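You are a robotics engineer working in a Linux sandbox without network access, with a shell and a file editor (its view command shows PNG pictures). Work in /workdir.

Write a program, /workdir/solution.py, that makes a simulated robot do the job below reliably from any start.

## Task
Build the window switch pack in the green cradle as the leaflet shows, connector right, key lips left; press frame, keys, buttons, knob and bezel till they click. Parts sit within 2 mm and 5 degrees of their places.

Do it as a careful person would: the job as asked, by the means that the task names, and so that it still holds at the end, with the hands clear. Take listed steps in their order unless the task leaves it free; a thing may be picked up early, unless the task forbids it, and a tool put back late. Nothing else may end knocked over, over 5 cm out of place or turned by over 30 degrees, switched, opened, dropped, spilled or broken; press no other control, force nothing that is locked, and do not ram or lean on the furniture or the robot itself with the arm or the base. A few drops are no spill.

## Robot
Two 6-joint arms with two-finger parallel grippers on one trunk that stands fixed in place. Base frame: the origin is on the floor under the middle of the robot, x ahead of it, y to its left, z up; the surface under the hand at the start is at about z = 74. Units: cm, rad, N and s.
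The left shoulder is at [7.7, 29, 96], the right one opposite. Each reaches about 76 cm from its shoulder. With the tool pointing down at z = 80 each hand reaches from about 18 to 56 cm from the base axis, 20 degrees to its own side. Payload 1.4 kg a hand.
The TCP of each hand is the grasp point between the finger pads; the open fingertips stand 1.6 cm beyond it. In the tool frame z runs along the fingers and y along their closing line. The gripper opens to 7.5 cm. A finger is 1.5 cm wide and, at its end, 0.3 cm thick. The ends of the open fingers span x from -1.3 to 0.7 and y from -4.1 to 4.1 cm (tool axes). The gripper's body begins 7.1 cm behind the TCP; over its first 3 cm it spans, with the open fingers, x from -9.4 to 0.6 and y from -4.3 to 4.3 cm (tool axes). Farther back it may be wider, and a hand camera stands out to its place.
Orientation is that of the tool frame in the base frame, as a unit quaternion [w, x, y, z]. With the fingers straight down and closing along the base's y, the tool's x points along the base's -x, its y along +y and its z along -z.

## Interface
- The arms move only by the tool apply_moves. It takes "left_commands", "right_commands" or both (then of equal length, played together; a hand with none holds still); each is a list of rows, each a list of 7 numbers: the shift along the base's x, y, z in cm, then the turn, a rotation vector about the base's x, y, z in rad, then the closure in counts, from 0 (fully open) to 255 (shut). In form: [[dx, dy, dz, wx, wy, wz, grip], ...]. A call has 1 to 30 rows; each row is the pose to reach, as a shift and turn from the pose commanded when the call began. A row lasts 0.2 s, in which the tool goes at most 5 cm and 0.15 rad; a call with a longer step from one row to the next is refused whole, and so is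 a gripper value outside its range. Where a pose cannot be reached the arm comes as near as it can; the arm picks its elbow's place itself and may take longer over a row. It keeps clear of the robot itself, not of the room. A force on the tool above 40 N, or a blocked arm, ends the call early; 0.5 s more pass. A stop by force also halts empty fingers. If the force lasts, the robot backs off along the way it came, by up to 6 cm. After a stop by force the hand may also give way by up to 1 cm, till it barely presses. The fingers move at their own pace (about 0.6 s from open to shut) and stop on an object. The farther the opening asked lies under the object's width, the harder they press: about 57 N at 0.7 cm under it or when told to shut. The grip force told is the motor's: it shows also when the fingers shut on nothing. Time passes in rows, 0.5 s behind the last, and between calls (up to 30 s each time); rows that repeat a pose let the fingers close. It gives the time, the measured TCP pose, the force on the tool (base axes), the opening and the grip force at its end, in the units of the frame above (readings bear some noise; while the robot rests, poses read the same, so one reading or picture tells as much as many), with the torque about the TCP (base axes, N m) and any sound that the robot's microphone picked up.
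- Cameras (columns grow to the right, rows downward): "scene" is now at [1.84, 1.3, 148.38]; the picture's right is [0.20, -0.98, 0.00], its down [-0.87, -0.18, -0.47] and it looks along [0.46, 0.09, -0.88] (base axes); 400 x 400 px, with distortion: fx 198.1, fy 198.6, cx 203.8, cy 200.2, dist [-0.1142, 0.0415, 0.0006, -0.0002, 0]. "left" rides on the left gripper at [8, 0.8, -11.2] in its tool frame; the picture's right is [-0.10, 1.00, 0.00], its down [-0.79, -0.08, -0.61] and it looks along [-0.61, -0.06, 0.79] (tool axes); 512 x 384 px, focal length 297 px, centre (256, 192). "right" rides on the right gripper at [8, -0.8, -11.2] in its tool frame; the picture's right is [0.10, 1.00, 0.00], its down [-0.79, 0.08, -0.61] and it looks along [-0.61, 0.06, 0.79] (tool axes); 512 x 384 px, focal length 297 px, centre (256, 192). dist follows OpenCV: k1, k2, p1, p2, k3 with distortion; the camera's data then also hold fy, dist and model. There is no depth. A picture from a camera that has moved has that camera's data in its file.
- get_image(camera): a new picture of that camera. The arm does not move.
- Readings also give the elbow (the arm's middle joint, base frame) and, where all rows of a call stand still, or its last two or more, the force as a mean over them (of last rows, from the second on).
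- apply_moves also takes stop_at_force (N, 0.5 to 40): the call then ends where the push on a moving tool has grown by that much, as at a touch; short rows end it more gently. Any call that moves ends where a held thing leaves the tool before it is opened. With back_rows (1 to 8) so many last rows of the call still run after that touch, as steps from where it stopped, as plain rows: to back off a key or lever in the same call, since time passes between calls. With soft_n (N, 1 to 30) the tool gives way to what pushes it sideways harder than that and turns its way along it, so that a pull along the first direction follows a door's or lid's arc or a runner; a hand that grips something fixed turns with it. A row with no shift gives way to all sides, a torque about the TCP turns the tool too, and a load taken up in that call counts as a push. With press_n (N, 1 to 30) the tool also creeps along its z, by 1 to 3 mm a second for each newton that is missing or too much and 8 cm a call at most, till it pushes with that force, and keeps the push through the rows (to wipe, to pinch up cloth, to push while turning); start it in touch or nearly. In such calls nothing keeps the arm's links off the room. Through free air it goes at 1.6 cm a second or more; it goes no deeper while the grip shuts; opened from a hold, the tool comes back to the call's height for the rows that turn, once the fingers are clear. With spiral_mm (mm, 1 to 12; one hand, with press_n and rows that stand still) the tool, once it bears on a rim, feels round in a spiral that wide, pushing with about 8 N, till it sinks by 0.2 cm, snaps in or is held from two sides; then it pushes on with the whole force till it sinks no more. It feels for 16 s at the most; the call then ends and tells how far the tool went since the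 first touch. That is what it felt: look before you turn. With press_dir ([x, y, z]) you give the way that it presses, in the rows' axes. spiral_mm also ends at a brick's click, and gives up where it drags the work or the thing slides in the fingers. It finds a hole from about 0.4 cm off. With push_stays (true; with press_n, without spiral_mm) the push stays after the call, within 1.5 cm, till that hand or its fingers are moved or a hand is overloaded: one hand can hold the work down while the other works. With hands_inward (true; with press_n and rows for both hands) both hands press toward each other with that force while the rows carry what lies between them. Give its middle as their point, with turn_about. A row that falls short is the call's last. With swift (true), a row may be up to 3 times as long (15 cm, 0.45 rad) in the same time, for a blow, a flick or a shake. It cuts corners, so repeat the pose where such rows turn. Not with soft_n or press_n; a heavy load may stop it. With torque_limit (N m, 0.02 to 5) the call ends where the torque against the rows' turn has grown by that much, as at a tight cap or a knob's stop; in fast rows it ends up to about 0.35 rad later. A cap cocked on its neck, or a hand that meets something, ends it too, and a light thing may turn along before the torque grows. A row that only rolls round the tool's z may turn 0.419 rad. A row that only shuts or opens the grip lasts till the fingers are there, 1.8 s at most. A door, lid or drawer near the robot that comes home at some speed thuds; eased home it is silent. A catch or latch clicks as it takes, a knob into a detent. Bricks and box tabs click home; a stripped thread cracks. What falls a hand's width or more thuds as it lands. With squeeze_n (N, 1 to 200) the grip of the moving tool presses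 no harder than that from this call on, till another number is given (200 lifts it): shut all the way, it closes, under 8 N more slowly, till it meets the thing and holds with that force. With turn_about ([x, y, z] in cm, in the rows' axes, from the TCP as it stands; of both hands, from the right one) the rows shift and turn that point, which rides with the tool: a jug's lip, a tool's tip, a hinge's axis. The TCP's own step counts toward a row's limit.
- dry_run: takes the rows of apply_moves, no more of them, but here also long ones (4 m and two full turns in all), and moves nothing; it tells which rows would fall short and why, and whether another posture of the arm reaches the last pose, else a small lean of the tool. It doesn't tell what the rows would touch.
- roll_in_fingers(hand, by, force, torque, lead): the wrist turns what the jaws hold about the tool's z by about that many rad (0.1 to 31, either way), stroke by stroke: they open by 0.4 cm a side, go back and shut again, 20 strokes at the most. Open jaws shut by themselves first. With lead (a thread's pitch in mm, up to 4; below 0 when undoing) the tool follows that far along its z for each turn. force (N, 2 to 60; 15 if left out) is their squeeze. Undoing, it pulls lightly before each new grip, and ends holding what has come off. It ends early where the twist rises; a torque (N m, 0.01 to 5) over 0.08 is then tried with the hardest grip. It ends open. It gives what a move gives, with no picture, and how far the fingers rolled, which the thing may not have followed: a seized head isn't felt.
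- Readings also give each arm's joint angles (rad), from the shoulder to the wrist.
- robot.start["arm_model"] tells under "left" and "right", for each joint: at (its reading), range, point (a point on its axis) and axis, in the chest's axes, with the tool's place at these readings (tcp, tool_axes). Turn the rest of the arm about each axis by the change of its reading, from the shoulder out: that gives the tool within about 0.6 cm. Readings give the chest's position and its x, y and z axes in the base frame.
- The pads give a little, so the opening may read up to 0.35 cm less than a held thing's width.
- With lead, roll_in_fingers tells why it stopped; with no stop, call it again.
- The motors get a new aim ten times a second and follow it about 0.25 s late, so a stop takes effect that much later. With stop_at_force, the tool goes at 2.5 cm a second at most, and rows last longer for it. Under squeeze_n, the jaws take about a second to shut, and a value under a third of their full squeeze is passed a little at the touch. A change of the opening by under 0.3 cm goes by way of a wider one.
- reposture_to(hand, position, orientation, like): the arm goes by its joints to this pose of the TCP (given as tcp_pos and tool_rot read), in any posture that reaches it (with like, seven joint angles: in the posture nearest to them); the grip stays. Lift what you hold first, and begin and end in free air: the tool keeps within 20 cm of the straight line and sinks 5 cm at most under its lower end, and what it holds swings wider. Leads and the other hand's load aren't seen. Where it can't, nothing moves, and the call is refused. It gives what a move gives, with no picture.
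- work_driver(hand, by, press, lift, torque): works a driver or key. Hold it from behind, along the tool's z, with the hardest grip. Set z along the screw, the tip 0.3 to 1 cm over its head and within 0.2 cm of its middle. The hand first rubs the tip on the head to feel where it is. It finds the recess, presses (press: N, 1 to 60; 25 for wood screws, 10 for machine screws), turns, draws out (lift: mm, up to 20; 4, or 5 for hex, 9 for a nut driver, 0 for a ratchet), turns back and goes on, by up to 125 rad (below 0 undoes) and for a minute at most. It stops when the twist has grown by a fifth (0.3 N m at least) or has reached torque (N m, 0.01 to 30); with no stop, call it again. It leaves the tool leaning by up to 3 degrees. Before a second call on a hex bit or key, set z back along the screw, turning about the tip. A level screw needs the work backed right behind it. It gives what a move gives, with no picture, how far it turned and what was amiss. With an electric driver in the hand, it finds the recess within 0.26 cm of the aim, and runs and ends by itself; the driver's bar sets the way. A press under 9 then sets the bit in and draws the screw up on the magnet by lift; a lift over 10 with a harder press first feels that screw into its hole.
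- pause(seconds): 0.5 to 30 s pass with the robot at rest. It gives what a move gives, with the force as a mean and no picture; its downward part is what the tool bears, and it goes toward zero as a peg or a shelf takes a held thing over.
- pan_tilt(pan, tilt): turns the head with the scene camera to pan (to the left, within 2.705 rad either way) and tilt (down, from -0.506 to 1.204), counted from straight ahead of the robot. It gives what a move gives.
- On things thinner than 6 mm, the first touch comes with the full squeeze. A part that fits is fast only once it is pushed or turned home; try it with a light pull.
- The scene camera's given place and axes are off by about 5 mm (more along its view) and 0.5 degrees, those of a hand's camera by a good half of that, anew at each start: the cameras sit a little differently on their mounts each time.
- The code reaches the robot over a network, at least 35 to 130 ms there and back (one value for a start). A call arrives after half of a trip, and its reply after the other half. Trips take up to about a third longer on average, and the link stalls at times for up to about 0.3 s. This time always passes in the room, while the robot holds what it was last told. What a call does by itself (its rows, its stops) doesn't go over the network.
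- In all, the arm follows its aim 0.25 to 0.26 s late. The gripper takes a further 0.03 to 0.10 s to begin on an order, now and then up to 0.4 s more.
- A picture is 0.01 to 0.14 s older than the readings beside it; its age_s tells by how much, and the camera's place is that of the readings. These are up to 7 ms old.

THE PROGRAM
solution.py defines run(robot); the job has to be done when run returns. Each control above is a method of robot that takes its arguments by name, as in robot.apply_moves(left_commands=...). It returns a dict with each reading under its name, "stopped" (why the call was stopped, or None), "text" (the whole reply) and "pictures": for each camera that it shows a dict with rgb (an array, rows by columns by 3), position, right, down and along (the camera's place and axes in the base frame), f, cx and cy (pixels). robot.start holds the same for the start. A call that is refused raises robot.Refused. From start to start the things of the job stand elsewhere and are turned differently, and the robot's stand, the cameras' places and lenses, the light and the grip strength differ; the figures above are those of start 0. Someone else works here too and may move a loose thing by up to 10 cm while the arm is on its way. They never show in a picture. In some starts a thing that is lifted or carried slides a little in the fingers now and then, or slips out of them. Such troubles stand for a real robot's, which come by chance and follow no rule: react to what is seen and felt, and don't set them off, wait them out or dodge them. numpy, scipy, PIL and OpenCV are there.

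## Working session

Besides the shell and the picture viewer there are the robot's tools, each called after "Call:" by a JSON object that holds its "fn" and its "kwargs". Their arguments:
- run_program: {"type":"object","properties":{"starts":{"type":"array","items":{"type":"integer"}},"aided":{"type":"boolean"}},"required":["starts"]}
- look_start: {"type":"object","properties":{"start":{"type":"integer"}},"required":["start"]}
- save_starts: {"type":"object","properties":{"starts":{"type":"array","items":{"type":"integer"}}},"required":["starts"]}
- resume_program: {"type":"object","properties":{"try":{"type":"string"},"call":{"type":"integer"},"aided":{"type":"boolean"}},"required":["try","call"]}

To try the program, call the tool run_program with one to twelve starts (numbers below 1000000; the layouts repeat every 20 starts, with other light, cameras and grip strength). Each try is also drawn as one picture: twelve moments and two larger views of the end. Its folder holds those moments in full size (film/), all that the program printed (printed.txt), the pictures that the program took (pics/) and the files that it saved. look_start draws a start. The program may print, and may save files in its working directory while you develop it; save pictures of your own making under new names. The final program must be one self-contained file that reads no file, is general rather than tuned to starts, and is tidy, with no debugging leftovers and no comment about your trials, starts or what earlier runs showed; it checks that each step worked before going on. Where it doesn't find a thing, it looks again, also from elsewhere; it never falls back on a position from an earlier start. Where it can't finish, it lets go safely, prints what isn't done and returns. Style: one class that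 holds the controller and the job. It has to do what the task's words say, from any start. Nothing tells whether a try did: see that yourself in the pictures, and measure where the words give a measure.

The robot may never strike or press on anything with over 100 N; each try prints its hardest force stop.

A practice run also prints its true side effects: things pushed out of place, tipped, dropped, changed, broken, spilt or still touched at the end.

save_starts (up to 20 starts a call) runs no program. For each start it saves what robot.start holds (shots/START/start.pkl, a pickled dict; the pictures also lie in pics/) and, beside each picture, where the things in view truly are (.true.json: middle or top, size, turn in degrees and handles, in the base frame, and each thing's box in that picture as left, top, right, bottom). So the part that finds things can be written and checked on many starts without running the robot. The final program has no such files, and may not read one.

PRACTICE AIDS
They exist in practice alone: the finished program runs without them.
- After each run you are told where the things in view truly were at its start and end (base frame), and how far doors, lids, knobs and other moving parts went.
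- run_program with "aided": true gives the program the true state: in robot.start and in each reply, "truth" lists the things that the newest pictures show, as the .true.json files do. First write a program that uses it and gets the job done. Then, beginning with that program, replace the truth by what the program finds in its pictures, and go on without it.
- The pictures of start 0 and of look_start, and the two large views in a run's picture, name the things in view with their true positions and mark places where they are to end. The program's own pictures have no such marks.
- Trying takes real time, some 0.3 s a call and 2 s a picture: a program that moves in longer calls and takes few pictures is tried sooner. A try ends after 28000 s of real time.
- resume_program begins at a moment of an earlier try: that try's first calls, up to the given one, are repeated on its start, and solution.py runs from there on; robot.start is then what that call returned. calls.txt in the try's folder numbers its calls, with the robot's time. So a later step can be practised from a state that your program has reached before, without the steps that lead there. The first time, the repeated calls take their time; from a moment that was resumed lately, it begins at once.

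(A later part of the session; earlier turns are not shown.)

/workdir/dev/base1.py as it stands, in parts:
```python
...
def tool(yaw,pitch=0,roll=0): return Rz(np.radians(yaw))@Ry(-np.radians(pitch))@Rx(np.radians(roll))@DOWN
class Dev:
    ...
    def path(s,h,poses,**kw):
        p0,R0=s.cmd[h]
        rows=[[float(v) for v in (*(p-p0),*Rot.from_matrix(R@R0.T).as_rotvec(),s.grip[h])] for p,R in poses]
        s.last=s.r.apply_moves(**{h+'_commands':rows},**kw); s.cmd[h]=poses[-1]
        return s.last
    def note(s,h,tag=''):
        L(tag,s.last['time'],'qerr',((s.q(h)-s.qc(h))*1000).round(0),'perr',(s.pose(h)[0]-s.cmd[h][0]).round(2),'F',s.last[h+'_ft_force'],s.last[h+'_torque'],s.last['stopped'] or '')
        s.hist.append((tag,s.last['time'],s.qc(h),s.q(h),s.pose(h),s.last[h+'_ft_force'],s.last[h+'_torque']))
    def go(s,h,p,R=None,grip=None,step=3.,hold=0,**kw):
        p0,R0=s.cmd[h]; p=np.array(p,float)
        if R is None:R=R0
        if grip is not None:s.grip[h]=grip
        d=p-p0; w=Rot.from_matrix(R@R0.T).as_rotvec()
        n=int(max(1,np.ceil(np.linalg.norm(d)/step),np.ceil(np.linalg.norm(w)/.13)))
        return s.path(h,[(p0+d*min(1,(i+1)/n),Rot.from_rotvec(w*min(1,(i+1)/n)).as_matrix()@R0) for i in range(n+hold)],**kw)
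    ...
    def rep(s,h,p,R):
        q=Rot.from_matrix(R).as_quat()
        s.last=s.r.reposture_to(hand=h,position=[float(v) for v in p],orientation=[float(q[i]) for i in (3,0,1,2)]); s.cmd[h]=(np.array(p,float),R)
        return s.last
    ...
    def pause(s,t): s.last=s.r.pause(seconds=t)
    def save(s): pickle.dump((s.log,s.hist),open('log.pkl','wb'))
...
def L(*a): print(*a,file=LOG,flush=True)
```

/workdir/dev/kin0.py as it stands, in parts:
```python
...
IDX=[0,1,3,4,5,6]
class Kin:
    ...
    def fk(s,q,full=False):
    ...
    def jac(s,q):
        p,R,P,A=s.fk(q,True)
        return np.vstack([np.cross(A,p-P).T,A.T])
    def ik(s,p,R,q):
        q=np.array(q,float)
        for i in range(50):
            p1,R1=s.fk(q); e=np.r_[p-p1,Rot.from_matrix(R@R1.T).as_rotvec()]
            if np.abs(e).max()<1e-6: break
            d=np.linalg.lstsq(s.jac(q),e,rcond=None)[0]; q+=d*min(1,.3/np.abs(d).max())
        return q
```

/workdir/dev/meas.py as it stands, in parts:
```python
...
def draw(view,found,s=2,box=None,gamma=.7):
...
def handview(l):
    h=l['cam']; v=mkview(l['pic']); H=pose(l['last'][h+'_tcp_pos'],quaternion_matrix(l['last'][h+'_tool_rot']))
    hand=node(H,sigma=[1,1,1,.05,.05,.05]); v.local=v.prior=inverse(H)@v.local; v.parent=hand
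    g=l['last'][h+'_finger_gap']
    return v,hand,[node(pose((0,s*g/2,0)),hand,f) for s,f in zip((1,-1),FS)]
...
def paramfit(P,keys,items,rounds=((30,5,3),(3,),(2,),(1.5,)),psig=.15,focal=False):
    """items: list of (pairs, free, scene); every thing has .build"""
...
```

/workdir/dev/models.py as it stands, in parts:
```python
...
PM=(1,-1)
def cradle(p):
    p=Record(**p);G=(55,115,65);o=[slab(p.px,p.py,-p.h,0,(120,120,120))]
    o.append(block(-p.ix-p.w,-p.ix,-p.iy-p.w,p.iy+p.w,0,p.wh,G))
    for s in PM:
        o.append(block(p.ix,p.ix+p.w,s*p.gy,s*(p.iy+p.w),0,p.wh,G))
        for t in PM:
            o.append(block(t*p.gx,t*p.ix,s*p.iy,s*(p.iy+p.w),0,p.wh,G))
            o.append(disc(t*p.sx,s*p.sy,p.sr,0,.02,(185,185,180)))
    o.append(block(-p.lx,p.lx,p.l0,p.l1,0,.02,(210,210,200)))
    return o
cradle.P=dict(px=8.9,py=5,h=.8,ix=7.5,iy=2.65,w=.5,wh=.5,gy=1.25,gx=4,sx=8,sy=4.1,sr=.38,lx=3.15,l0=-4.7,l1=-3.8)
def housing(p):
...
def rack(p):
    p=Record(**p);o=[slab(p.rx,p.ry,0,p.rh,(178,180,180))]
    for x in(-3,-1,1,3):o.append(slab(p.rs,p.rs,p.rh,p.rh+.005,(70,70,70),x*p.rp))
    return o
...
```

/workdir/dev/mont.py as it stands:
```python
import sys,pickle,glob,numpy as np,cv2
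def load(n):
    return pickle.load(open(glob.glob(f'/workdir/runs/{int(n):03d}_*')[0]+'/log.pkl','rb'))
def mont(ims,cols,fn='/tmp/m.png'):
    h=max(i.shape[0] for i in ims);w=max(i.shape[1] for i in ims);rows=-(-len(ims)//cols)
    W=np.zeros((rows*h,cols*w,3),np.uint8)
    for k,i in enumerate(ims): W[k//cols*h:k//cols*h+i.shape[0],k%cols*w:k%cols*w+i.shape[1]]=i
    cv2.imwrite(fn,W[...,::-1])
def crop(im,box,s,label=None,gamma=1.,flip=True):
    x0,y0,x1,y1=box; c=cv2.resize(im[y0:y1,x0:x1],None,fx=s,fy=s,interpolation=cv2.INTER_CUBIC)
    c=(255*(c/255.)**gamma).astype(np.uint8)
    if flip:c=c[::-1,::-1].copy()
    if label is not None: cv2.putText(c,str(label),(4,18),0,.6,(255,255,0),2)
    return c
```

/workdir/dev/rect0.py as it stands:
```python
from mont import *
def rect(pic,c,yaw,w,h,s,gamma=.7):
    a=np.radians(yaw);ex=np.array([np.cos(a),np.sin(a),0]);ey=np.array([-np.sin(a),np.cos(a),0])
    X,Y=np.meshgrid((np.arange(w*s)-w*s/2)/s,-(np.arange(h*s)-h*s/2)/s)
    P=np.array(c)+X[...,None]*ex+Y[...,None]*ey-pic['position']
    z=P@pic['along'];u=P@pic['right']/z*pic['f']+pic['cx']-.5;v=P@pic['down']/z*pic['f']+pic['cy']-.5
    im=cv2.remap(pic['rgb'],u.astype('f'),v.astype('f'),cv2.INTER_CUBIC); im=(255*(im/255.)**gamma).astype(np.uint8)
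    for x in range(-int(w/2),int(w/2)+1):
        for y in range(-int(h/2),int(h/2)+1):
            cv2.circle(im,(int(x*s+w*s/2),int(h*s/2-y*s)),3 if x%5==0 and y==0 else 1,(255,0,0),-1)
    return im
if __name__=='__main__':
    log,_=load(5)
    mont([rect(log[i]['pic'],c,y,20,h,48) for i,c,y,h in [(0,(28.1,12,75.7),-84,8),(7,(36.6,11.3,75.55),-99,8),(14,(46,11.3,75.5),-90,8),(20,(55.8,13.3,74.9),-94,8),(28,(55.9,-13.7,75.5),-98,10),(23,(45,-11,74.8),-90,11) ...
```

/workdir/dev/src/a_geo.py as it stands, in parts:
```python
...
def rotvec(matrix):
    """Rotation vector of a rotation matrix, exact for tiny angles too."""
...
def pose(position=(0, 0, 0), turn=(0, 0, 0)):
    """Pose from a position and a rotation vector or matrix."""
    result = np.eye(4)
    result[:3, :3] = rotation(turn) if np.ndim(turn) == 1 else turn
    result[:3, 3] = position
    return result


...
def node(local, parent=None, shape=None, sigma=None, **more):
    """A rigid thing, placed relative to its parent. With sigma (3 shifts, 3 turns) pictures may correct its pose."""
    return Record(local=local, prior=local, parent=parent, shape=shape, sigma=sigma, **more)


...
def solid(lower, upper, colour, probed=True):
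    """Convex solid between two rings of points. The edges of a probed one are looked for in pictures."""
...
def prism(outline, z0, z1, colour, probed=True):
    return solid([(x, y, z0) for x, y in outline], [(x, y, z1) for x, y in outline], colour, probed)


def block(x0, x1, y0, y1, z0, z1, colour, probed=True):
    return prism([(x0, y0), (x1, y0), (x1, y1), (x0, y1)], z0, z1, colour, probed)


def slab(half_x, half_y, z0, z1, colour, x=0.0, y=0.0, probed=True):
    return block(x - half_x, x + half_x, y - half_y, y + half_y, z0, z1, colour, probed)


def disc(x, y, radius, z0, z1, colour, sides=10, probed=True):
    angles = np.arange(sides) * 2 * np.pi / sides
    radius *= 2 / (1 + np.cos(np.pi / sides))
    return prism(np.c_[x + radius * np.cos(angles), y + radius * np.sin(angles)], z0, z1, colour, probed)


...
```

View /tmp/m.png

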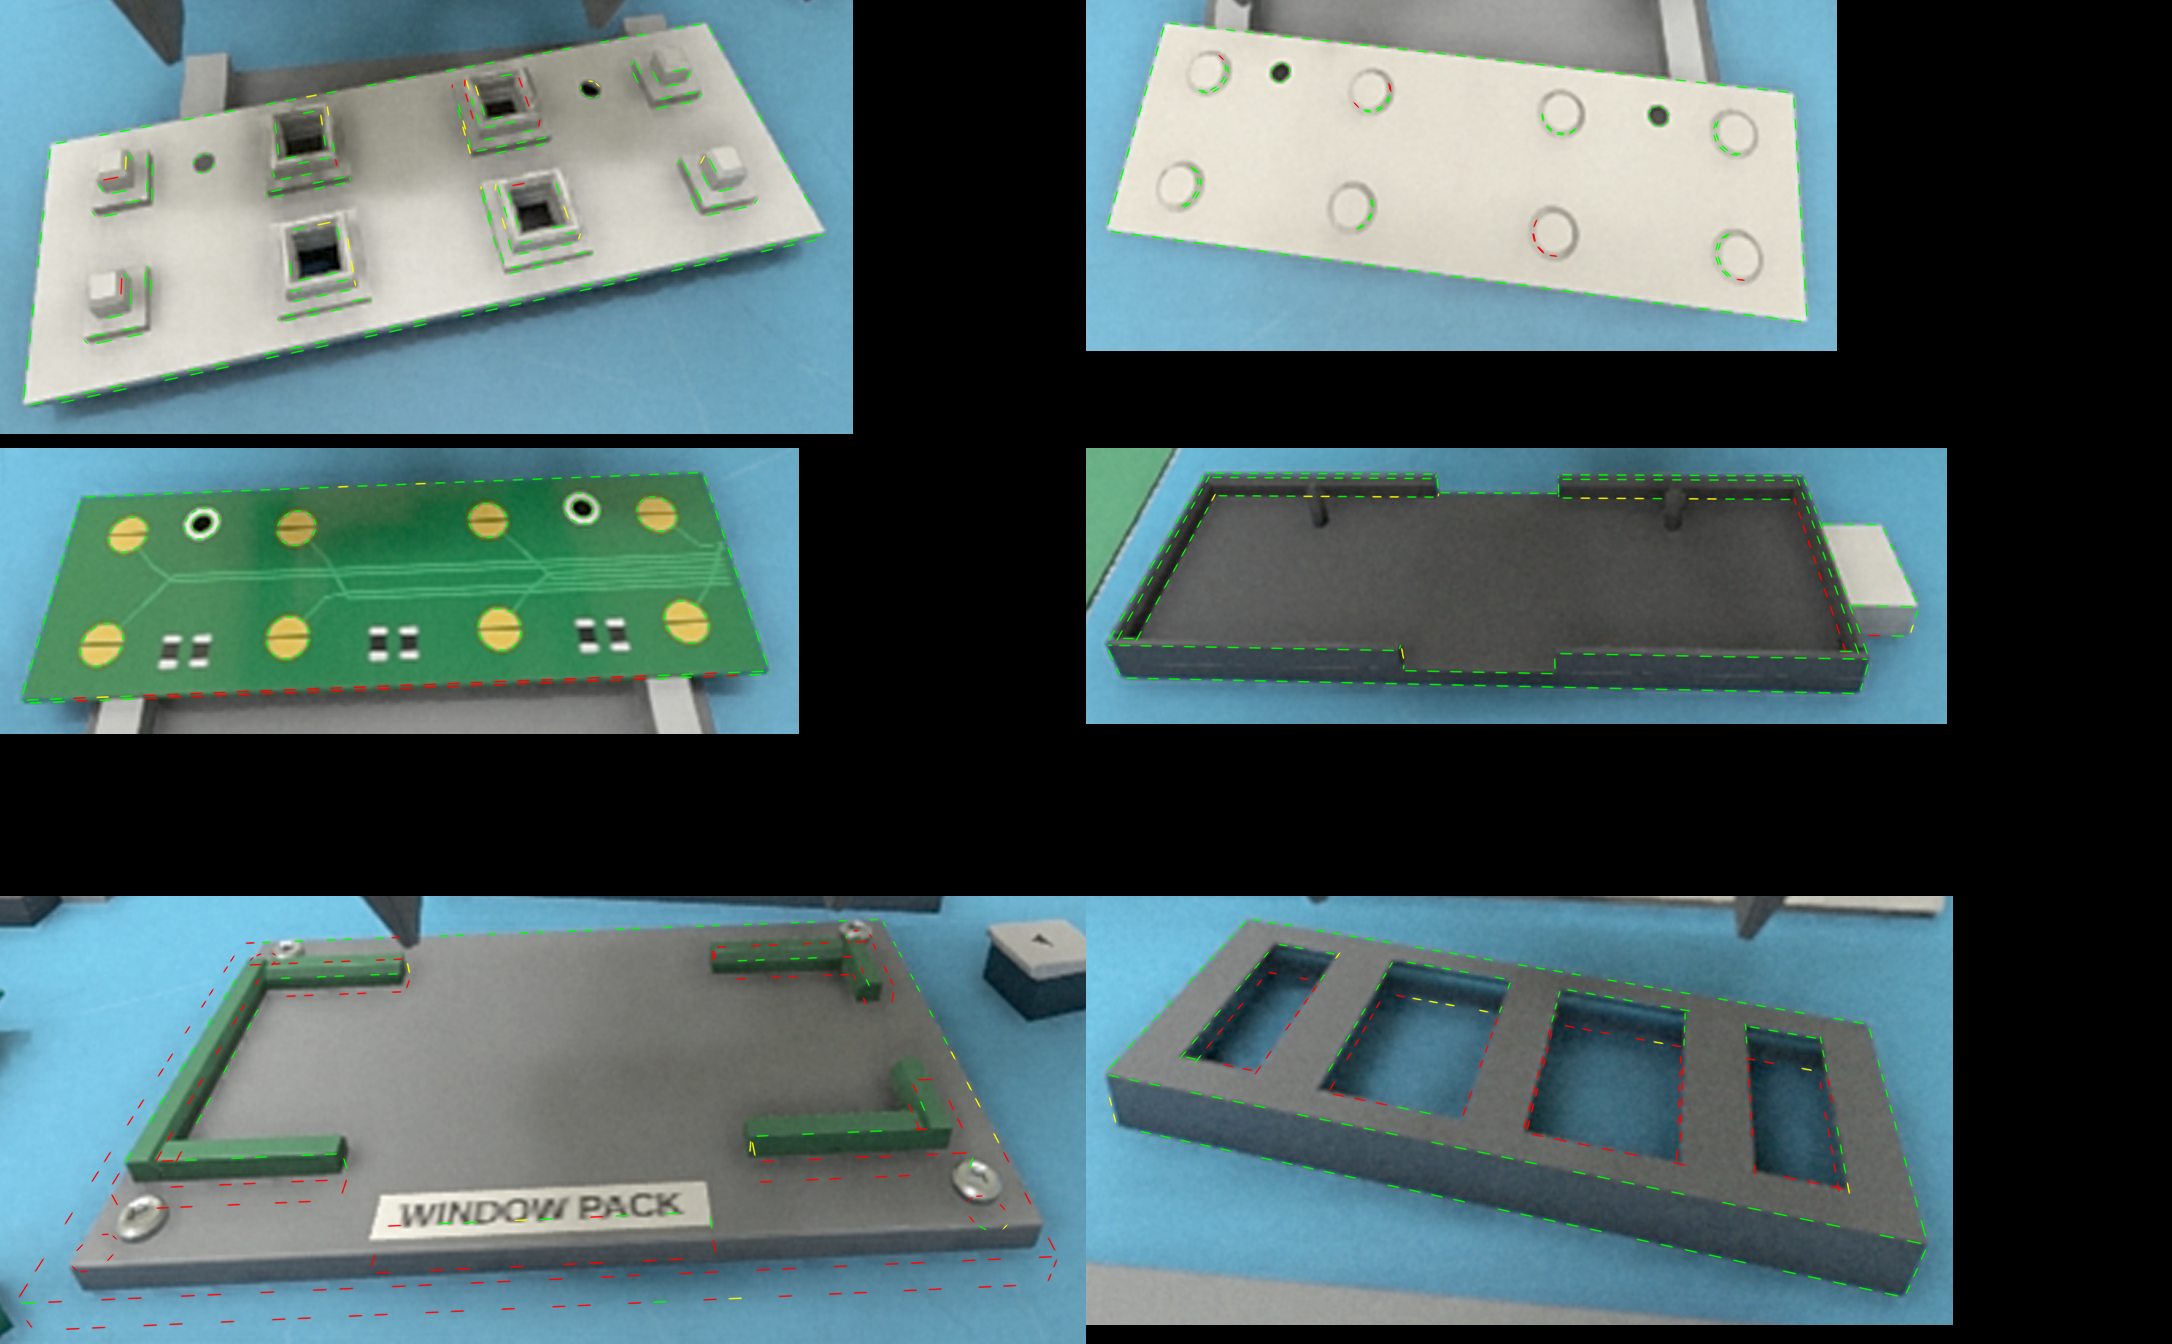

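```bash
cd /workdir/dev; cat >> models.py <<'EOF'
def key(p,top=(175,178,175),mark=(25,25,25)):
    p=Record(**p)
    return [slab(p.bx,p.by,0,p.h0,(28,32,36)),block(p.l,p.r,-p.ty,p.ty,p.h0,1.8,top),prism([(p.m0,0),(p.m1,-p.mw),(p.m1,p.mw)],1.8,1.805,mark)]
key.P=dict(bx=1.1,by=.95,h0=1.5,l=-1.4,r=1.1,ty=.95,m0=-.7,m1=-.1,mw=.35)
def bkey(p): return key(p,(45,43,42),(190,190,185))
bkey.P=key.P
def pusher(p): return [slab(p['a'],p['b'],0,2,(230,130,60))]
pusher.P=dict(a=.4,b=.4)
def red(p): return [slab(p['a'],p['b'],0,1.5,(170,45,40))]
red.P=dict(a=.7,b=.7)
def knob(p): return [disc(0,0,p['r'],0,2,(35,36,38),14),disc(0,0,p['c'],2,2.005,(150,150,150),12)]
knob.P=dict(r=.75,c=.6)
EOF
sed -i 's/slab(p.px,p.py,-p.h,0/slab(9,p.py,-p.h,0/; s/cradle.P=dict(px=8.9,py=5,h=.8,ix=7.5/cradle.P=dict(py=5,h=.6,ix=7.55/; s/sx=8,sy=4.1/sx=8.2,sy=4.2/' models.py
cat > m3.py <<'EOF'
from models import *
log,_=load(5);ims=[]
for f,ids,c,y in [(cradle,range(22,28),(45.8,-9.5,74.6),-89.5),(key,(30,31,32,33),(48.3,-22.25,74),-78),(bkey,(34,35,36,37,38),(38.2,-22.4,74),-122),(pusher,(34,35,36,37,38),(33.4,-21.7,74),154),(red,(39,40,41,42,43),(33.6,1.1,74),-158),(knob,(39,40,41,42,43),(27.1,-.2,74),0)]:
    items=[]
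    for i in ids:
        v,hand,F=handview(log[i]);t=node(pose(c,(0,0,np.radians(y))),build=f)
        if f is not cradle: hand.sigma=[1,1,.5,.02,.02,.03]
        items.append(([(v,t)],[hand],F))
    print(f.__name__,end=' ')
    P,res=paramfit(f.P,list(f.P),items,rounds=((30,6,4,3),(3,),(2,),(2,),(1.5,)),focal=f in(frame,pad,board,cradle))
    if f is cradle:
        for it in items: h=it[1][0];print(h.local[:3,3]-h.prior[:3,3],np.degrees(rotvec(h.local[:3,:3]@h.prior[:3,:3].T)))
    for k in((0,) if f is cradle else (1,-1)): ims.append(draw(items[k][0][0][0],res[k].found,1.4 if f is cradle else 5))
from rect0 import rect
ims.append(rect(log[39]['pic'],(38,-10,74.8),-90,20,8,25))
mont(ims,4)
EOF
python3 m3.py
```

```text
cradle py=4.980(5) h=0.649(4) ix=7.594(6) iy=2.667(4) w=0.586(3) wh=0.568(3) gy=1.311(8) gx=4.025(6) sx=8.202(11) sy=4.178(11) sr=0.349(8) lx=3.096(6) l0=-4.723(6) l1=-3.767(5) f 292.94
 share [0.67 0.68 0.73 0.76 0.61 0.71] mad 0.245
[-0.143  0.146 -0.575] [ 1.817 -3.714  2.718]
[-0.037 -0.193  0.289] [-0.976 -0.053 -0.226]
[-0.15  -0.4   -0.568] [-0.2   -2.171  0.057]
[-0.639 -0.278  0.024] [-2.201 -2.107 -0.874]
[-0.19  -0.843  0.32 ] [-1.855 -1.228 -0.749]
[-0.351 -0.115 -0.273] [-0.345 -2.076  0.28 ]
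key bx=1.119(9) by=0.931(9) h0=1.413(8) l=-1.475(15) r=1.078(11) ty=0.913(9) m0=-0.718(115) m1=-0.273(11) mw=0.361(98) f 296.6
 share [0.81 0.96 0.9  0.73] mad 0.216
bkey bx=1.114(9) by=0.888(9) h0=1.516(14) l=-1.396(16) r=1.085(13) ty=0.854(8) m0=-0.861(32) m1=-0.215(12) mw=0.360(17) f 296.6
 share [0.94 0.86 0.99 0.91 0.82] mad 0.249
pusher a=0.396(5) b=0.378(5) f 296.6
 share [1.   0.93 1.   0.95 0.95] mad 0.229
red a=0.690(8) b=0.685(7) f 296.6
 share [0.99 0.97 0.91 0.96 0.99] mad 0.117
knob r=0.693(7) c=0.560(6) f 296.6
 share [0.97 0.97 0.99 0.99 0.94] mad 0.148
```

View /tmp/m.png

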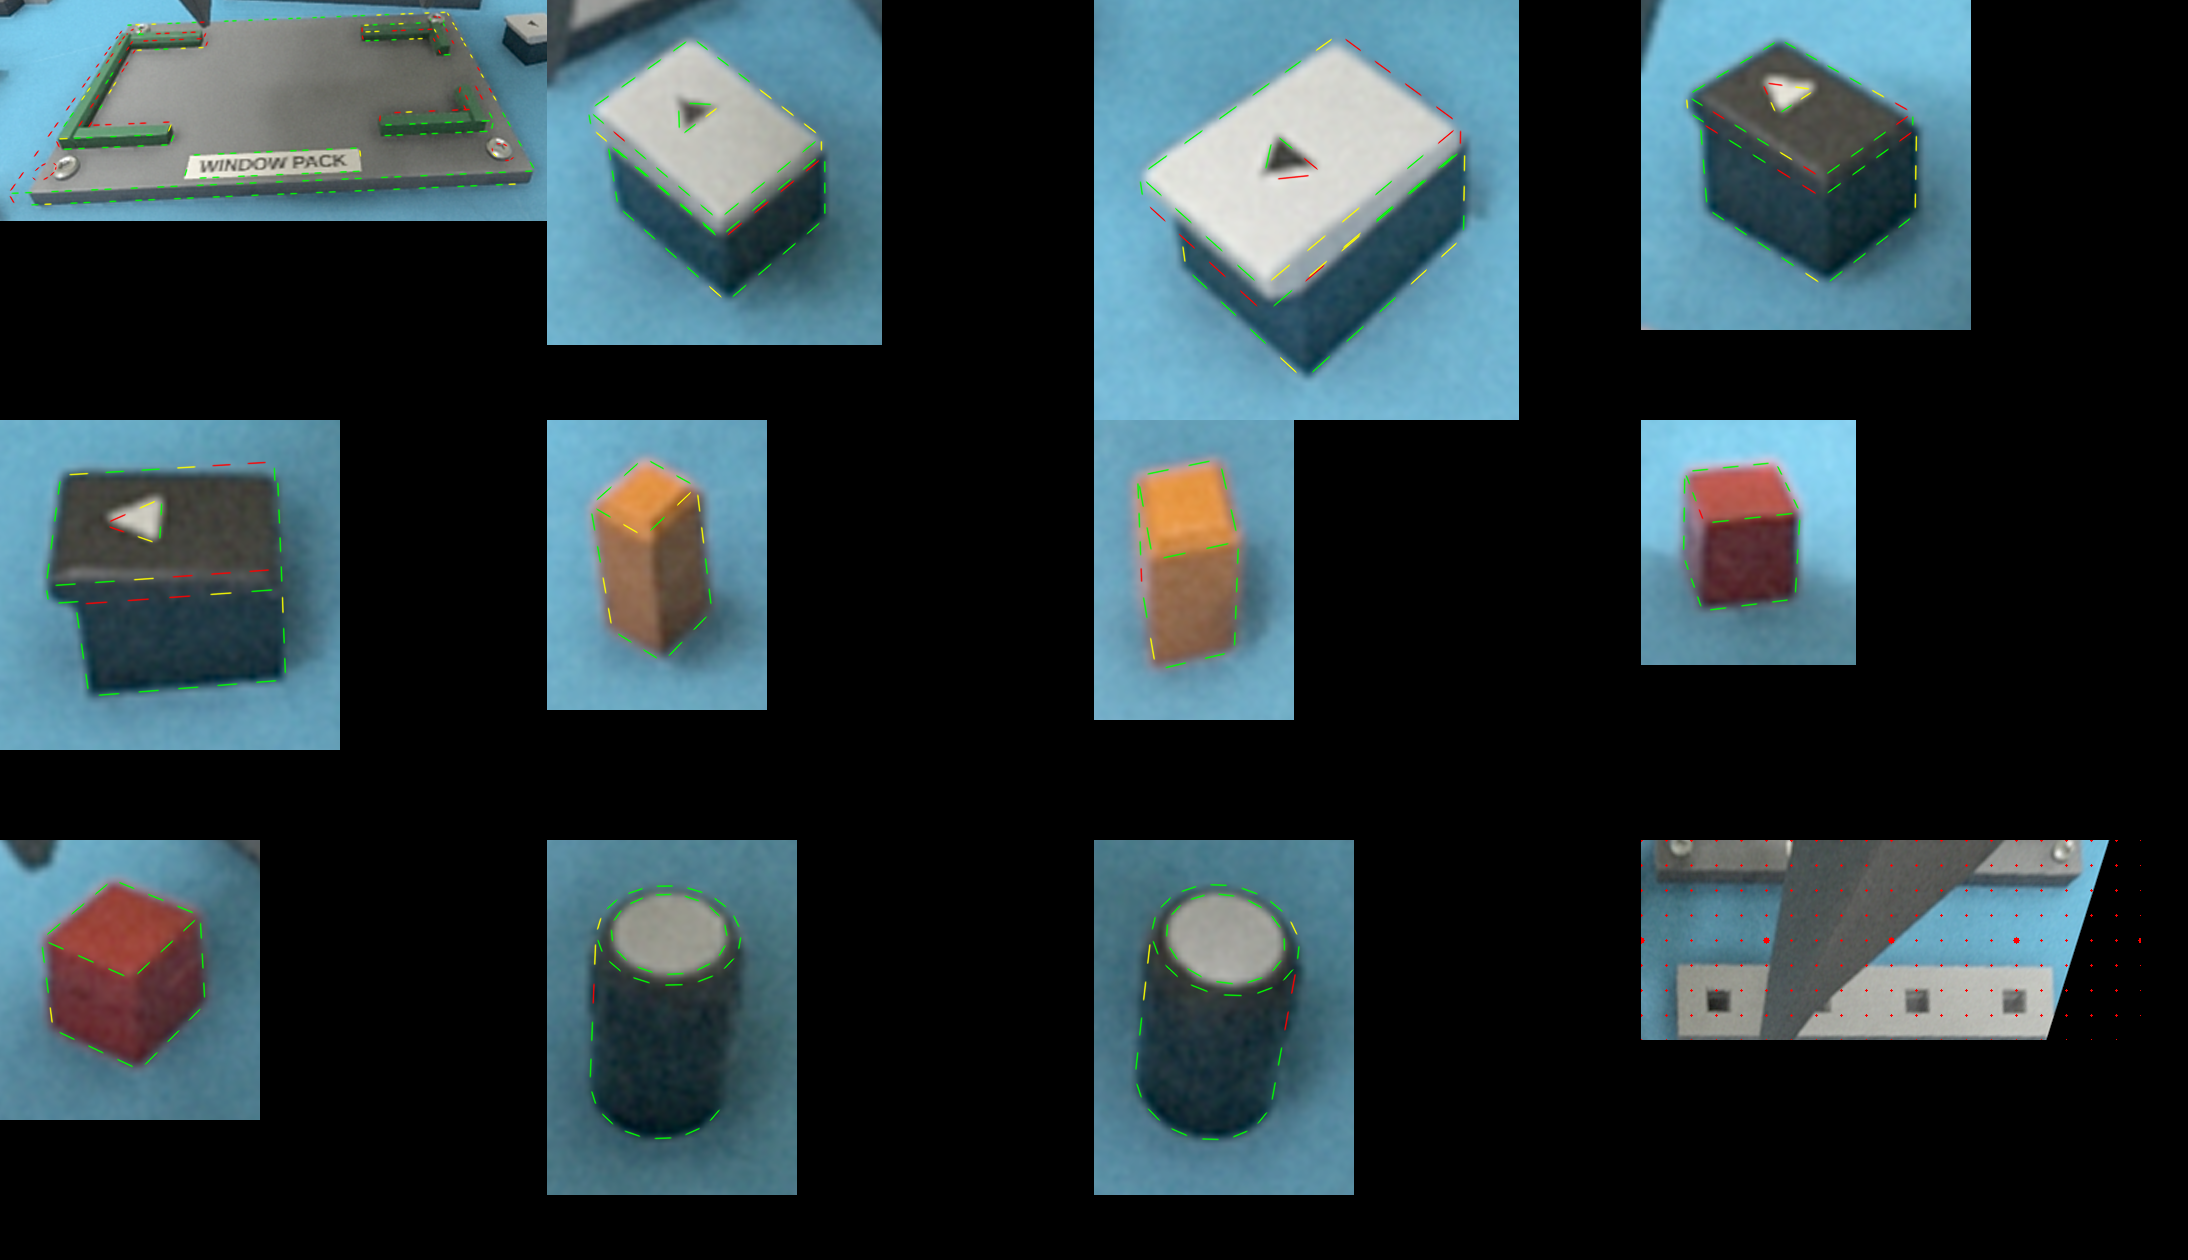

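```bash
cd /workdir/dev; cat >> models.py <<'EOF'
def key(p,top=(175,178,175),mark=(25,25,25)):
    p=Record(**p)
    zt=lambda x:p.zl+(p.zr-p.zl)*(x-p.l)/(p.r-p.l)
    o=[(p.l,-p.ty),(p.r,-p.ty),(p.r,p.ty),(p.l,p.ty)]
    tri=[(p.m0,0),(p.m1,-p.mw),(p.m1,p.mw)]
    return [slab(p.bx,.95,0,1.5,(28,32,36)),solid([(x,y,zt(x)-p.t) for x,y in o],[(x,y,zt(x)) for x,y in o],top),solid([(x,y,zt(x)) for x,y in tri],[(x,y,zt(x)+.005) for x,y in tri],mark)]
key.P=dict(bx=1.1,t=.3,zl=1.8,zr=1.65,l=-1.4,r=1.1,ty=.93,m0=-.85,m1=-.25,mw=.33)
bkey.P=key.P
def knob(p): return [disc(0,0,p['r0'],0,p['h'],(35,36,38),14),disc(0,0,p['r'],p['h'],p['h1'],(35,36,38),14),disc(0,0,p['c'],1.99,2,(150,150,150),12)]
knob.P=dict(r=.75,r0=.66,h=.9,h1=1.9,c=.58)
rack.P=dict(rx=7.6,ry=1.45,rh=.8,rs=.47,rp=2.0)
EOF
cat > m3.py <<'EOF'
from models import *
log,_=load(5);ims=[]
for f,ids,c,y in [(cradle,range(22,28),(45.8,-9.5,74.6),-89.5),(rack,(26,39,40,41,43),(35.7,-10.8,74),-90),(key,(30,31,32,33),(48.3,-22.25,74),-78),(bkey,(34,35,36,37,38),(38.2,-22.4,74),-122),(knob,(39,40,41,42,43),(27.1,-.2,74),0)]:
    items=[]
    for i in ids:
        v,hand,F=handview(log[i]);t=node(pose(c,(0,0,np.radians(y))),build=f)
        hand.sigma=[1,1,.5,.02,.02,.03]
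        items.append(([(v,t)],[hand],F))
    print(f.__name__,end=' ')
    P,res=paramfit(f.P,list(f.P),items,rounds=((30,6,6,6),(10,6,6),(6,5),(4,),(3,),(2,),(2,),(1.5,)),psig=.3)
    if f is cradle:
        for it in items: h=it[1][0];print(h.local[:3,3]-h.prior[:3,3],np.degrees(rotvec(h.local[:3,:3]@h.prior[:3,:3].T)))
        for k in range(6): ims.append(draw(items[k][0][0][0],res[k].found,1.6))
mont(ims,3)
EOF
python3 m3.py
```

```text
cradle py=4.918(4) h=0.662(4) ix=7.574(6) iy=2.635(3) w=0.581(3) wh=0.604(3) gy=1.296(8) gx=4.049(7) sx=8.181(8) sy=4.056(8) sr=0.360(6) lx=3.144(7) l0=-4.664(5) l1=-3.717(4) f 296.6
 share [0.72 0.67 0.71 0.79 0.68 0.75] mad 0.238
[-0.14   0.278 -0.522] [ 1.069 -3.02   2.152]
[-0.122  0.083  0.061] [-1.182 -0.89  -0.288]
[-0.225 -0.4   -0.44 ] [-0.183 -1.44   0.074]
[-0.562 -0.367  0.011] [-1.681 -1.539 -0.635]
[-0.203 -0.732  0.211] [-0.809 -1.556 -0.652]
[-0.312 -0.025 -0.28 ] [-0.792 -1.716 -0.09 ]
rack rx=7.739(83) ry=1.443(16) rh=0.863(11) rs=0.478(6) rp=2.028(22) f 296.6
 share [0.76 0.98 0.99 1.   1.  ] mad 0.067
key bx=1.120(7) t=0.314(16) zl=1.929(18) zr=1.570(13) l=-1.417(11) r=1.084(10) ty=0.921(6) m0=-0.821(266) m1=-0.268(12) mw=0.352(137) f 296.6
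 share [0.82 0.95 0.84 0.84] mad 0.203
bkey bx=1.160(8) t=0.389(24) zl=1.916(20) zr=1.642(17) l=-1.439(12) r=1.040(18) ty=0.897(6) m0=-0.919(30) m1=-0.257(12) mw=0.396(18) f 296.6
 share [0.88 0.9  0.97 0.85 0.9 ] mad 0.217
knob r=0.752(11) r0=0.715(12) h=1.038(121) h1=2.443(44) c=0.580(300) f 296.6
 share [0.7  0.5  0.69 0.6  0.59] mad 0.175
```

View /tmp/m.png

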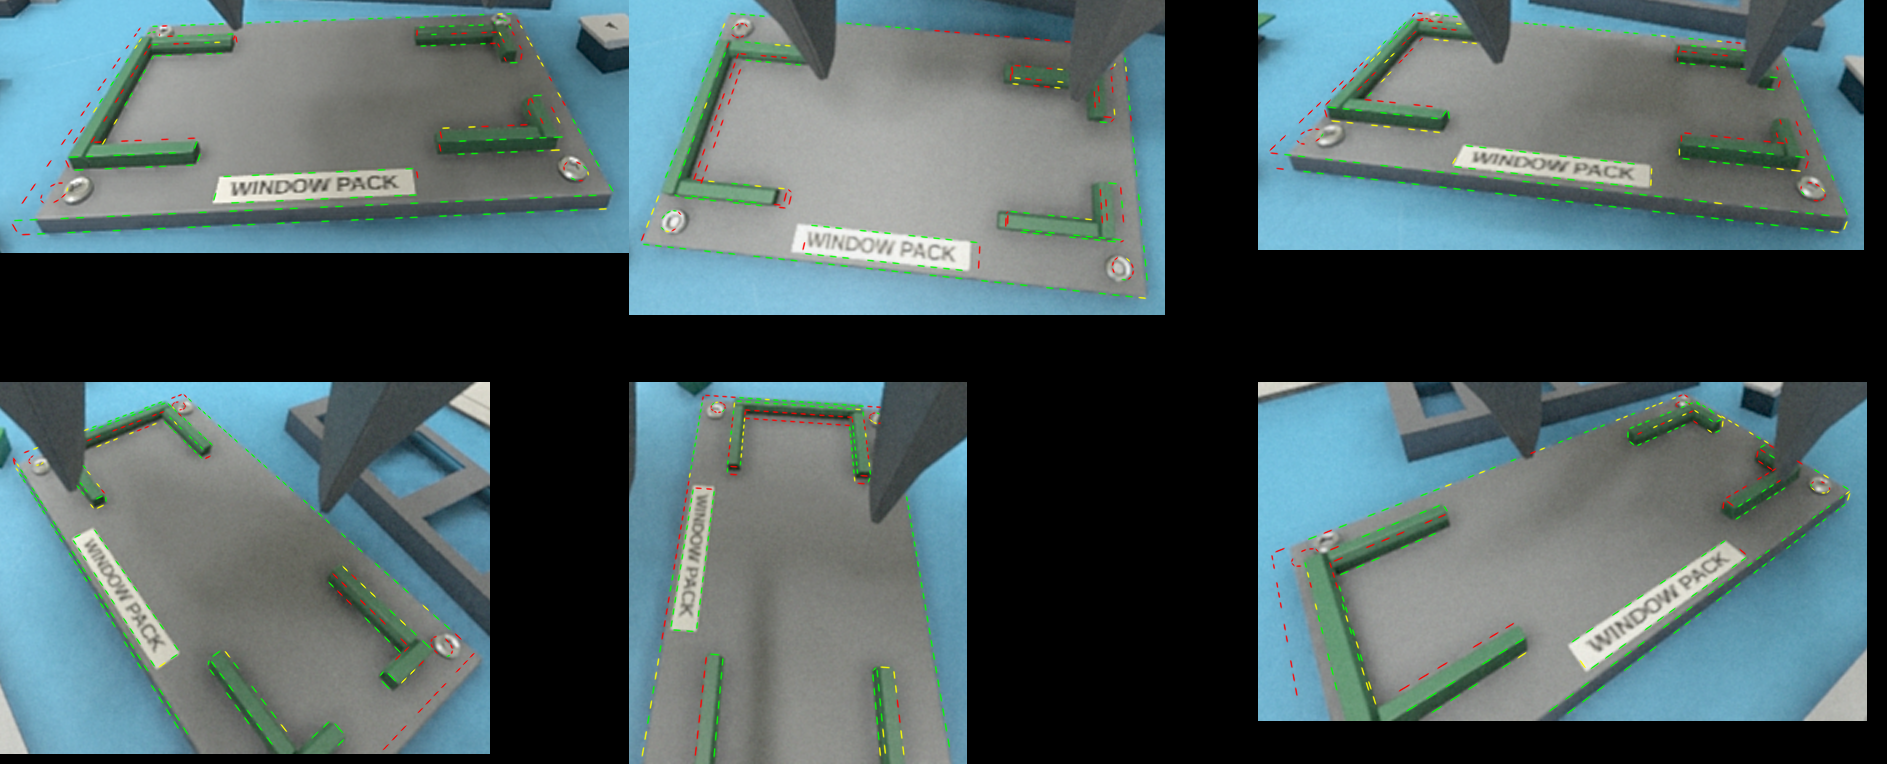

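```bash
cd /workdir/dev; cat >> models.py <<'EOF'
def wall(x0,x1,y0,y1,z0,z1,z2,cut,C):
    a=[(x0,y0),(x1,y0),(x1,y1),(x0,y1)];x0+=cut[0];y0+=cut[1];b=[(x0,y0),(x1,y0),(x1,y1),(x0,y1)]
    return [prism(a,z0,z1,C),solid([(*q,z1) for q in a],[(*q,z2) for q in b],C)]
def cradle(p):
    p=Record(**p);G=(55,115,65);o=[block(p.p0,p.p1,-p.py,p.py,-p.h,0,(120,120,120))];ix=7.5
    o+=wall(-ix,-ix-p.w,-p.iy-p.w,p.iy+p.w,0,p.w1,p.wh,(-p.c,0),G)
    for s in PM:
        o+=wall(ix,ix+p.w,s*p.gy,s*(p.iy+p.w),0,p.w1,p.wh,(p.c,0),G)
        for t in PM:
            o+=wall(t*p.gx,t*ix,s*p.iy,s*(p.iy+p.w),0,p.w1,p.wh,(0,s*p.c),G)
            o.append(disc(p.s1 if t>0 else p.s0,s*p.sy,p.sr,.06,.08,(185,185,180)))
    o.append(block(p.lx0,p.lx1,p.l0,p.l1,0,.02,(210,210,200)))
    return o
cradle.P=dict(p0=-8.5,p1=9,py=4.9,h=.62,iy=2.55,w=.6,wh=.6,w1=.4,c=.12,gy=1.25,gx=4.1,s0=-7.7,s1=8.2,sy=4.1,sr=.38,lx0=-3.1,lx1=3.1,l0=-4.66,l1=-3.72)
EOF
cat > m3.py <<'EOF'
from models import *
import pickle
log,_=load(5);ims=[];obs=[]
for f,ids,c,y in [(cradle,range(22,28),(45.8,-9.3,74.6),-89.5),(frame,range(0,7),(28.1,12,75),-84),(pad,range(7,14),(36.6,11.3,75.3),-99),(board,range(14,20),(46,11.3,75.3),-90),(housing,(20,21),(55.85,14,74),-94)]:
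    items=[]
    for i in ids:
        v,hand,F=handview(log[i]);t=node(pose(c,(0,0,np.radians(y))),build=f)
        items.append(([(v,t)],[hand],F))
    so=sys.stdout
    if f is not cradle: sys.stdout=None
    P,res=paramfit(f.P,list(f.P),items,rounds=((30,6,6,6),(10,6,6),(4,),(3,),(2,),(2,),(1.5,)),psig=.3)
    sys.stdout=so
    for i,it,r in zip(ids,items,res):
        if log[i]['cam']=='left': obs.append((f.__name__,it[0][0][1].local,it[1][0].prior,it[1][0].local,r.information,log[i]['last'],log[i]['cmd']['left']))
pickle.dump(obs,open('obs.pkl','wb'))
EOF
python3 m3.py
cat > m4.py <<'EOF'
from meas import *
from kin0 import Kin,IDX
import pickle
obs=pickle.load(open('obs.pkl','rb'));k=Kin(pickle.load(open('../shots/1/start.pkl','rb'))['arm_model']['left'])
for n,T,H0,H1,I,last,cmd in obs:
    q=k.ik(H0[:3,3],H0[:3,:3],np.array(last['left_joint angles'])[IDX]);q1=k.ik(H1[:3,3],H1[:3,:3],q)
    print(n[:3],q.round(2),((q1-q)*1000).round(),((k.ik(*cmd,q)-q)*1000).round(),(H1-H0)[:3,3].round(2))
print(np.sqrt(np.diag(np.linalg.inv(obs[3][4]))))
_,hist=load(4)
X=[];Y=[]
for tag,t,qc,q,(p,R),F,M in hist:
    q=k.ik(p,R,q);J=k.jac(q);J[:3]/=100;X.append(q-qc);Y.append(J.T@np.r_[F,M])
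X=np.array(X)[1:];Y=np.array(Y)[1:]
for j in range(6): print(j,np.polyfit(X[:,j],Y[:,j],1),np.corrcoef(X[:,j],Y[:,j])[0,1].round(2),end=';')
EOF
python3 m4.py
```

```text
p0=-8.412(4) p1=9.238(6) py=4.827(3) h=0.706(4) iy=2.565(2) w=0.580(2) wh=0.630(3) w1=0.448(4) c=0.121(2) gy=1.268(9) gx=4.035(4) s0=-7.571(9) s1=8.317(10) sy=3.990(6) sr=0.382(4) lx0=-3.125(7) lx1=3.139(7) l0=-4.576(4) l1=-3.639(4) f 296.6
 share [0.88 0.86 0.9  0.86 0.79 0.91] mad 0.216
cra [0.85 1.23 0.55 1.08 1.85 0.85] [  7. -42. 100. -55.  42.  33.] [  5.  33. -29.  23.  12. -28.] [-0.07  0.4  -0.35]
fra [0.5  0.67 1.7  0.99 1.46 0.49] [ 13. -13.   1.  -4.  44.  32.] [ -5.  15.   4.  -9. -10.  -7.] [0.28 0.05 0.16]
fra [0.59 0.41 2.08 0.6  1.61 0.58] [ 5. -4. -6. 10. 36. 23.] [  4. -21.  11. -13.  11.  11.] [0.32 0.24 0.18]
fra [0.72 0.2  2.37 0.29 1.81 0.68] [ 4. -9. -0.  7. 35. 19.] [  7. -16.   8. -12.  14.  11.] [0.3  0.28 0.27]
fra [ 0.7   0.31  2.19  0.46  1.56 -0.08] [ 11. -11.   4.   4.  40.  24.] [ -2.  16. -13.   9.  -6.  -8.] [0.08 0.22 0.24]
fra [ 0.83  0.41  2.06  0.66  1.56 -0.73] [ 7. -5. -4. 13. 43. 26.] [  7.  14. -10.   8.  13.  -7.] [0.23 0.4  0.37]
fra [ 0.89  0.33  2.21  0.62  1.56 -1.31] [ 4. -4. -1. 12. 43. 24.] [ 11. -25.  17. -12.   8. -51.] [0.29 0.56 0.34]
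fra [0.59 0.31 2.22 0.59 1.73 1.4 ] [ 8. -7. -3.  3. 35. 20.] [ -2. -18.   8.  10.  12. -26.] [0.37 0.16 0.2 ]
pad [0.42 0.97 1.16 1.24 1.48 0.46] [  9. -14.  18. -23.  34.  26.] [ -0.  17.  -4.   8. -11. -51.] [ 0.21  0.02 -0.08]
pad [0.48 0.64 1.71 0.74 1.6  0.52] [ 3.  3. -5.  3. 28. 20.] [  9. -24.   9. -11.  13. -26.] [ 0.23  0.2  -0.05]
pad [0.57 0.42 2.07 0.35 1.76 0.58] [ 3. -0.  2. -4. 28. 18.] [  9. -22.  13. -18.  13. -30.] [0.21 0.23 0.01]
pad [ 0.57  0.54  1.83  0.59  1.54 -0.17] [ 9.  4. -8. 11. 34. 24.] [  2.  12.  -3.   4.  -7. -47.] [0.03 0.13 0.05]
pad [ 0.68  0.62  1.71  0.8   1.56 -0.83] [ 7.  2. -3.  5. 40. 30.] [  5.  11.   0.   2.   7. -54.] [0.13 0.29 0.15]
pad [ 0.72  0.54  1.9   0.73  1.56 -1.49] [ 4. -1.  8. -4. 41. 26.] [  6. -32.  25. -18.   7. -55.] [0.14 0.57 0.09]
pad [0.49 0.54 1.87 0.68 1.73 1.29] [ 6.  5. -9.  4. 27. 18.] [ -5. -18.  -1.  14.   9. -31.] [ 0.31  0.08 -0.02]
boa [0.4  0.91 1.17 0.97 1.61 0.45] [   1.   79. -140.  107.   14.   23.] [ -3.  25. -17.  11.  -9. -53.] [ 0.52 -0.09 -0.11]
boa [0.45 0.67 1.68 0.48 1.73 0.46] [ 11. -24.  51. -54.  43.  26.] [  8. -22.   6. -14.  10. -28.] [-0.07  0.18 -0.04]
boa [ 0.45  0.81  1.34  0.8   1.53 -0.27] [-1. -5.  8. -7. 22. 18.] [  6.  20.  -6.   6. -10. -52.] [0.11 0.31 0.02]
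boa [ 0.55  0.9   1.19  1.03  1.56 -0.96] [ 17.  23. -49.  49.  66.  43.] [  5.  13.   6.  -3.  11. -54.] [0.05 0.22 0.47]
boa [ 0.57  0.8   1.47  0.91  1.56 -1.63] [  5. -30.  64. -60.  38.  35.] [  4. -43.  32. -22.  10. -58.] [-0.16  0.58 -0.05]
boa [0.39 0.84 1.37 0.89 1.73 1.2 ] [ 16. -54. 100. -99.  41.  27.] [ -6. -27.   1.   0.   6. -33.] [-0.07 -0.02 -0.06]
hou [0.34 0.91 1.17 0.69 1.71 0.37] [ 9. -7. 11. -4. 25. 22.] [ -2.  24. -13. -12.  -9. -54.] [-0.14 -0.11  0.08]
hou [ 0.43  1.1   0.8   1.21  1.56 -1.78] [  -5. -186.  370. -293.   20.   34.] [  5.  -2.  41. -17.  10. -55.] [-0.69  1.   -0.04]
[0.004 0.006 0.006 0.001 0.001 0.   ]
0 [27.078 -0.057] 0.55;1 [-26.251   0.14 ] -0.76;2 [112.83   -0.188] 0.81;3 [-81.758   0.357] -0.69;4 [-4.375  0.007] -0.49;5 [ 5.415 -0.007] 0.82;
```

```bash
cd /workdir/dev; cat > e5.py <<'EOF'
def extra(o): return {k:v for k,v in o.items() if not k.startswith(('left_','right_','chest','head')) and k not in('text','truth','pictures','time') and 'allow' not in k and v}
def run(robot):
    d=Dev(robot)
    d.go('right',[28,-35,100],tool(0))
    h='left';k=d.k[h];d.grip[h]=255
    p0=np.array([48,5,80.]);R0=tool(-45,15)
    d.rep(h,p0+[0,0,8],R0); d.go(h,p0,hold=2)
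    q0=d.qc(h); s=np.sign(np.linalg.solve(k.jac(q0),[0,0,-1,0,0,0])+1e-4); L(np.linalg.solve(k.jac(q0),[0,0,-1,0,0,0]))
    F=np.array([7,28,11,11,11,11])*1e-3
    rng=np.random.default_rng(0)
    def qq(): return k.ik(*d.pose(h),d.q(h))
    def A(q,kick):
        e=q-qq(); return [q+np.sign(e)*(F*(1+kick))]+[q+np.sign(e)*F]*3
    S={'B1':lambda q:[q-s*(F+.03)]*3+[q+s*F]*4,
       'B2':lambda q:[q-s*(F+.03)]*3+[q+s*(F-.03*a) for a in(.8,.6,.4,.2,0,0,0)],
       'C1':lambda q:[q+s*F*4*(1-i/14)*(-1)**i for i in range(15)],
       'C2':lambda q:[q+s*F*3*(1-(i//2)/10)*(-1)**(i//2) for i in range(21)],
       'C3':lambda q:[q+s*F*3*(1-i/29)*(-1)**i for i in range(22)]+[q],
       'A0':lambda q:A(q,0),'A1':lambda q:A(q,.7)}
    for n,f in S.items():
        E=[];Q=[]
        for i in range(8):
            p=p0+rng.uniform(-.2,.2,3);q=k.ik(p,R0,q0);t=d.last['time']
            o=d.path(h,[k.fk(x) for x in f(q)],**({'swift':True} if n[0]=='C' else {}))
            if extra(o):L(extra(o))
            E.append((d.pose(h)[0]-p)*10);Q.append((qq()-q)*1000)
        p1=d.pose(h)[0];dt=d.last['time']-t;d.pause(1)
        L(n,'mean',np.mean(E,0).round(2),'sd',np.std(E,0).round(2),'q',np.mean(Q,0).round(1),np.std(Q,0).round(1),'dt %.1f'%dt,'creep',(d.pose(h)[0]-p1)*10)
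    d.go(h,[54,19,82],tool(-15,15));d.go(h,[54,19,76.5],hold=2);d.note(h,'above')
    for z in(75.5,74.5,73.5,72.5,71.5,70.5,69.5):
        o=d.go(h,[54,19,z],hold=2);d.note(h,str(z)+str(extra(o)))
    d.go(h,[54,19,84],hold=2);d.note(h)
    o=d.go(h,[65,19,84],hold=2);L(extra(o))
    d.save()
EOF
cat kin0.py base1.py e5.py > ../solution.py; python3 -c "
import json
for t in json.load(open('../shots/7/pics/000_scene.true.json'))['things']: print(t['name'],t['centre'],end=';')"; sed -i 's/\[54,19,/[44,21,/g' ../solution.py
```

```text
dark grey housing [64.5, 9.3, 74.9];green circuit board [56.0, 11.3, 75.4];silicone key pad [49.2, 10.9, 75.5];orange pusher [43.5, -24.6, 75.0];orange pusher [45.0, 1.0, 75.0];orange pusher [55.1, 20.6, 75.0];white guide frame [37.7, 10.5, 75.7];silver window key [59.9, -24.8, 74.9];silver window key [57.7, -30.7, 74.9];black window key [49.2, -24.0, 74.9];red push button [67.6, -6.5, 74.7];blue push button [36.4, 0.7, 74.7];green push button [31.5, 13.0, 74.7];black mirror knob [36.8, -22.5, 75.0];grey trim bezel [65.8, -19.6, 74.7];grey tray [51.8, 37.5, 75.1];
```

Call:
{"fn": "run_program", "kwargs": {"starts": [7], "aided": true}}

```text
start 7: the program crashed; ended at 5 s after 4 calls; force stops 0; side effects: none; picture: runs/007_start7/film.png
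truly, at the start (base frame, cm): dark grey housing middle [64.5, 9.3, 74.9], turned 86.0 degrees; green circuit board middle [56.0, 11.3, 75.4], turned -90.0 degrees; silicone key pad middle [49.2, 10.9, 75.5], turned -96.0 degrees; orange pusher middle [43.5, -24.6, 75.0], turned 47.0 degrees; orange pusher middle [45.0, 1.0, 75.0], turned 149.0 degrees; orange pusher middle [55.1, 20.6, 75.0], turned -96.0 degrees; white guide frame middle [37.7, 10.5, 75.7], turned -93.0 degrees; silver window key middle [59.9, -24.8, 74.9], turned -108.0 degrees; silver window key middle [57.7, -30.7, 74.9], turned -131.0 degrees; black window key middle [49.2, -24.0, 74.9], turned -97.0 degrees; red push button middle [67.6, -6.5, 74.7], turned -76.0 degrees; blue push button middle [36.4, 0.7, 74.7], turned -82.0 degrees; green push button middle [31.5, 13.0, 74.7], turned -40.0 degrees; black mirror knob middle [36.8, -22.5, 75.0], turned -77.0 degrees; grey trim bezel middle [65.8, -19.6, 74.7], turned 90.0 degrees; grey tray middle [51.8, 37.5, 75.1], turned -90.0 degrees
truly, at the end (base frame, cm): dark grey housing middle [64.5, 9.3, 74.9], turned 86.0 degrees; green circuit board middle [56.0, 11.3, 75.4], turned -90.0 degrees; silicone key pad middle [49.2, 10.9, 75.5], turned -96.0 degrees; orange pusher middle [43.5, -24.6, 75.0], turned 47.0 degrees; orange pusher middle [45.0, 1.0, 75.0], turned 149.0 degrees; white guide frame middle [37.7, 10.5, 75.7], turned -93.0 degrees; silver window key middle [59.9, -24.8, 74.9], turned -108.0 degrees; silver window key middle [57.7, -30.7, 74.9], turned -131.0 degrees; black window key middle [49.2, -24.0, 74.9], turned -97.0 degrees; black window key middle [58.9, -38.3, 74.9], turned -74.0 degrees; red push button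 middle [67.6, -6.5, 74.7], turned -76.0 degrees; blue push button middle [36.4, 0.7, 74.7], turned -82.0 degrees; green push button middle [31.5, 13.0, 74.7], turned -40.0 degrees; black mirror knob middle [36.8, -22.5, 75.0], turned -77.0 degrees; grey trim bezel middle [65.8, -19.6, 74.7], turned 90.0 degrees; grey tray middle [51.8, 37.5, 75.1], turned -90.0 degrees
Traceback (most recent call last):
  File "solution.py", line 106, in run
    o=d.path(h,[k.fk(x) for x in f(q)],**({'swift':True} if n[0]=='C' else {}))
  File "solution.py", line 48, in path
    s.last=s.r.apply_moves(**{h+'_commands':rows},**kw); s.cmd[h]=poses[-1]
           ~~~~~~~~~~~~~~~^^^^^^^^^^^^^^^^^^^^^^^^^^^^^
Refused: row 4 steps farther than a row can; nothing moved
```

```bash
cd /workdir/dev; cat ../runs/007*/log.txt
```

```text
[ 0.     0.014  0.015 -0.029  0.     0.   ]
```

```bash
cd /workdir/dev; sed -i "s/if n\[0\]=='C' else/if n[0]!='A' else/; s/\[54,19,/[44,22,/g" e5.py; cat kin0.py base1.py e5.py > ../solution.py
```

```text
(no output)
```

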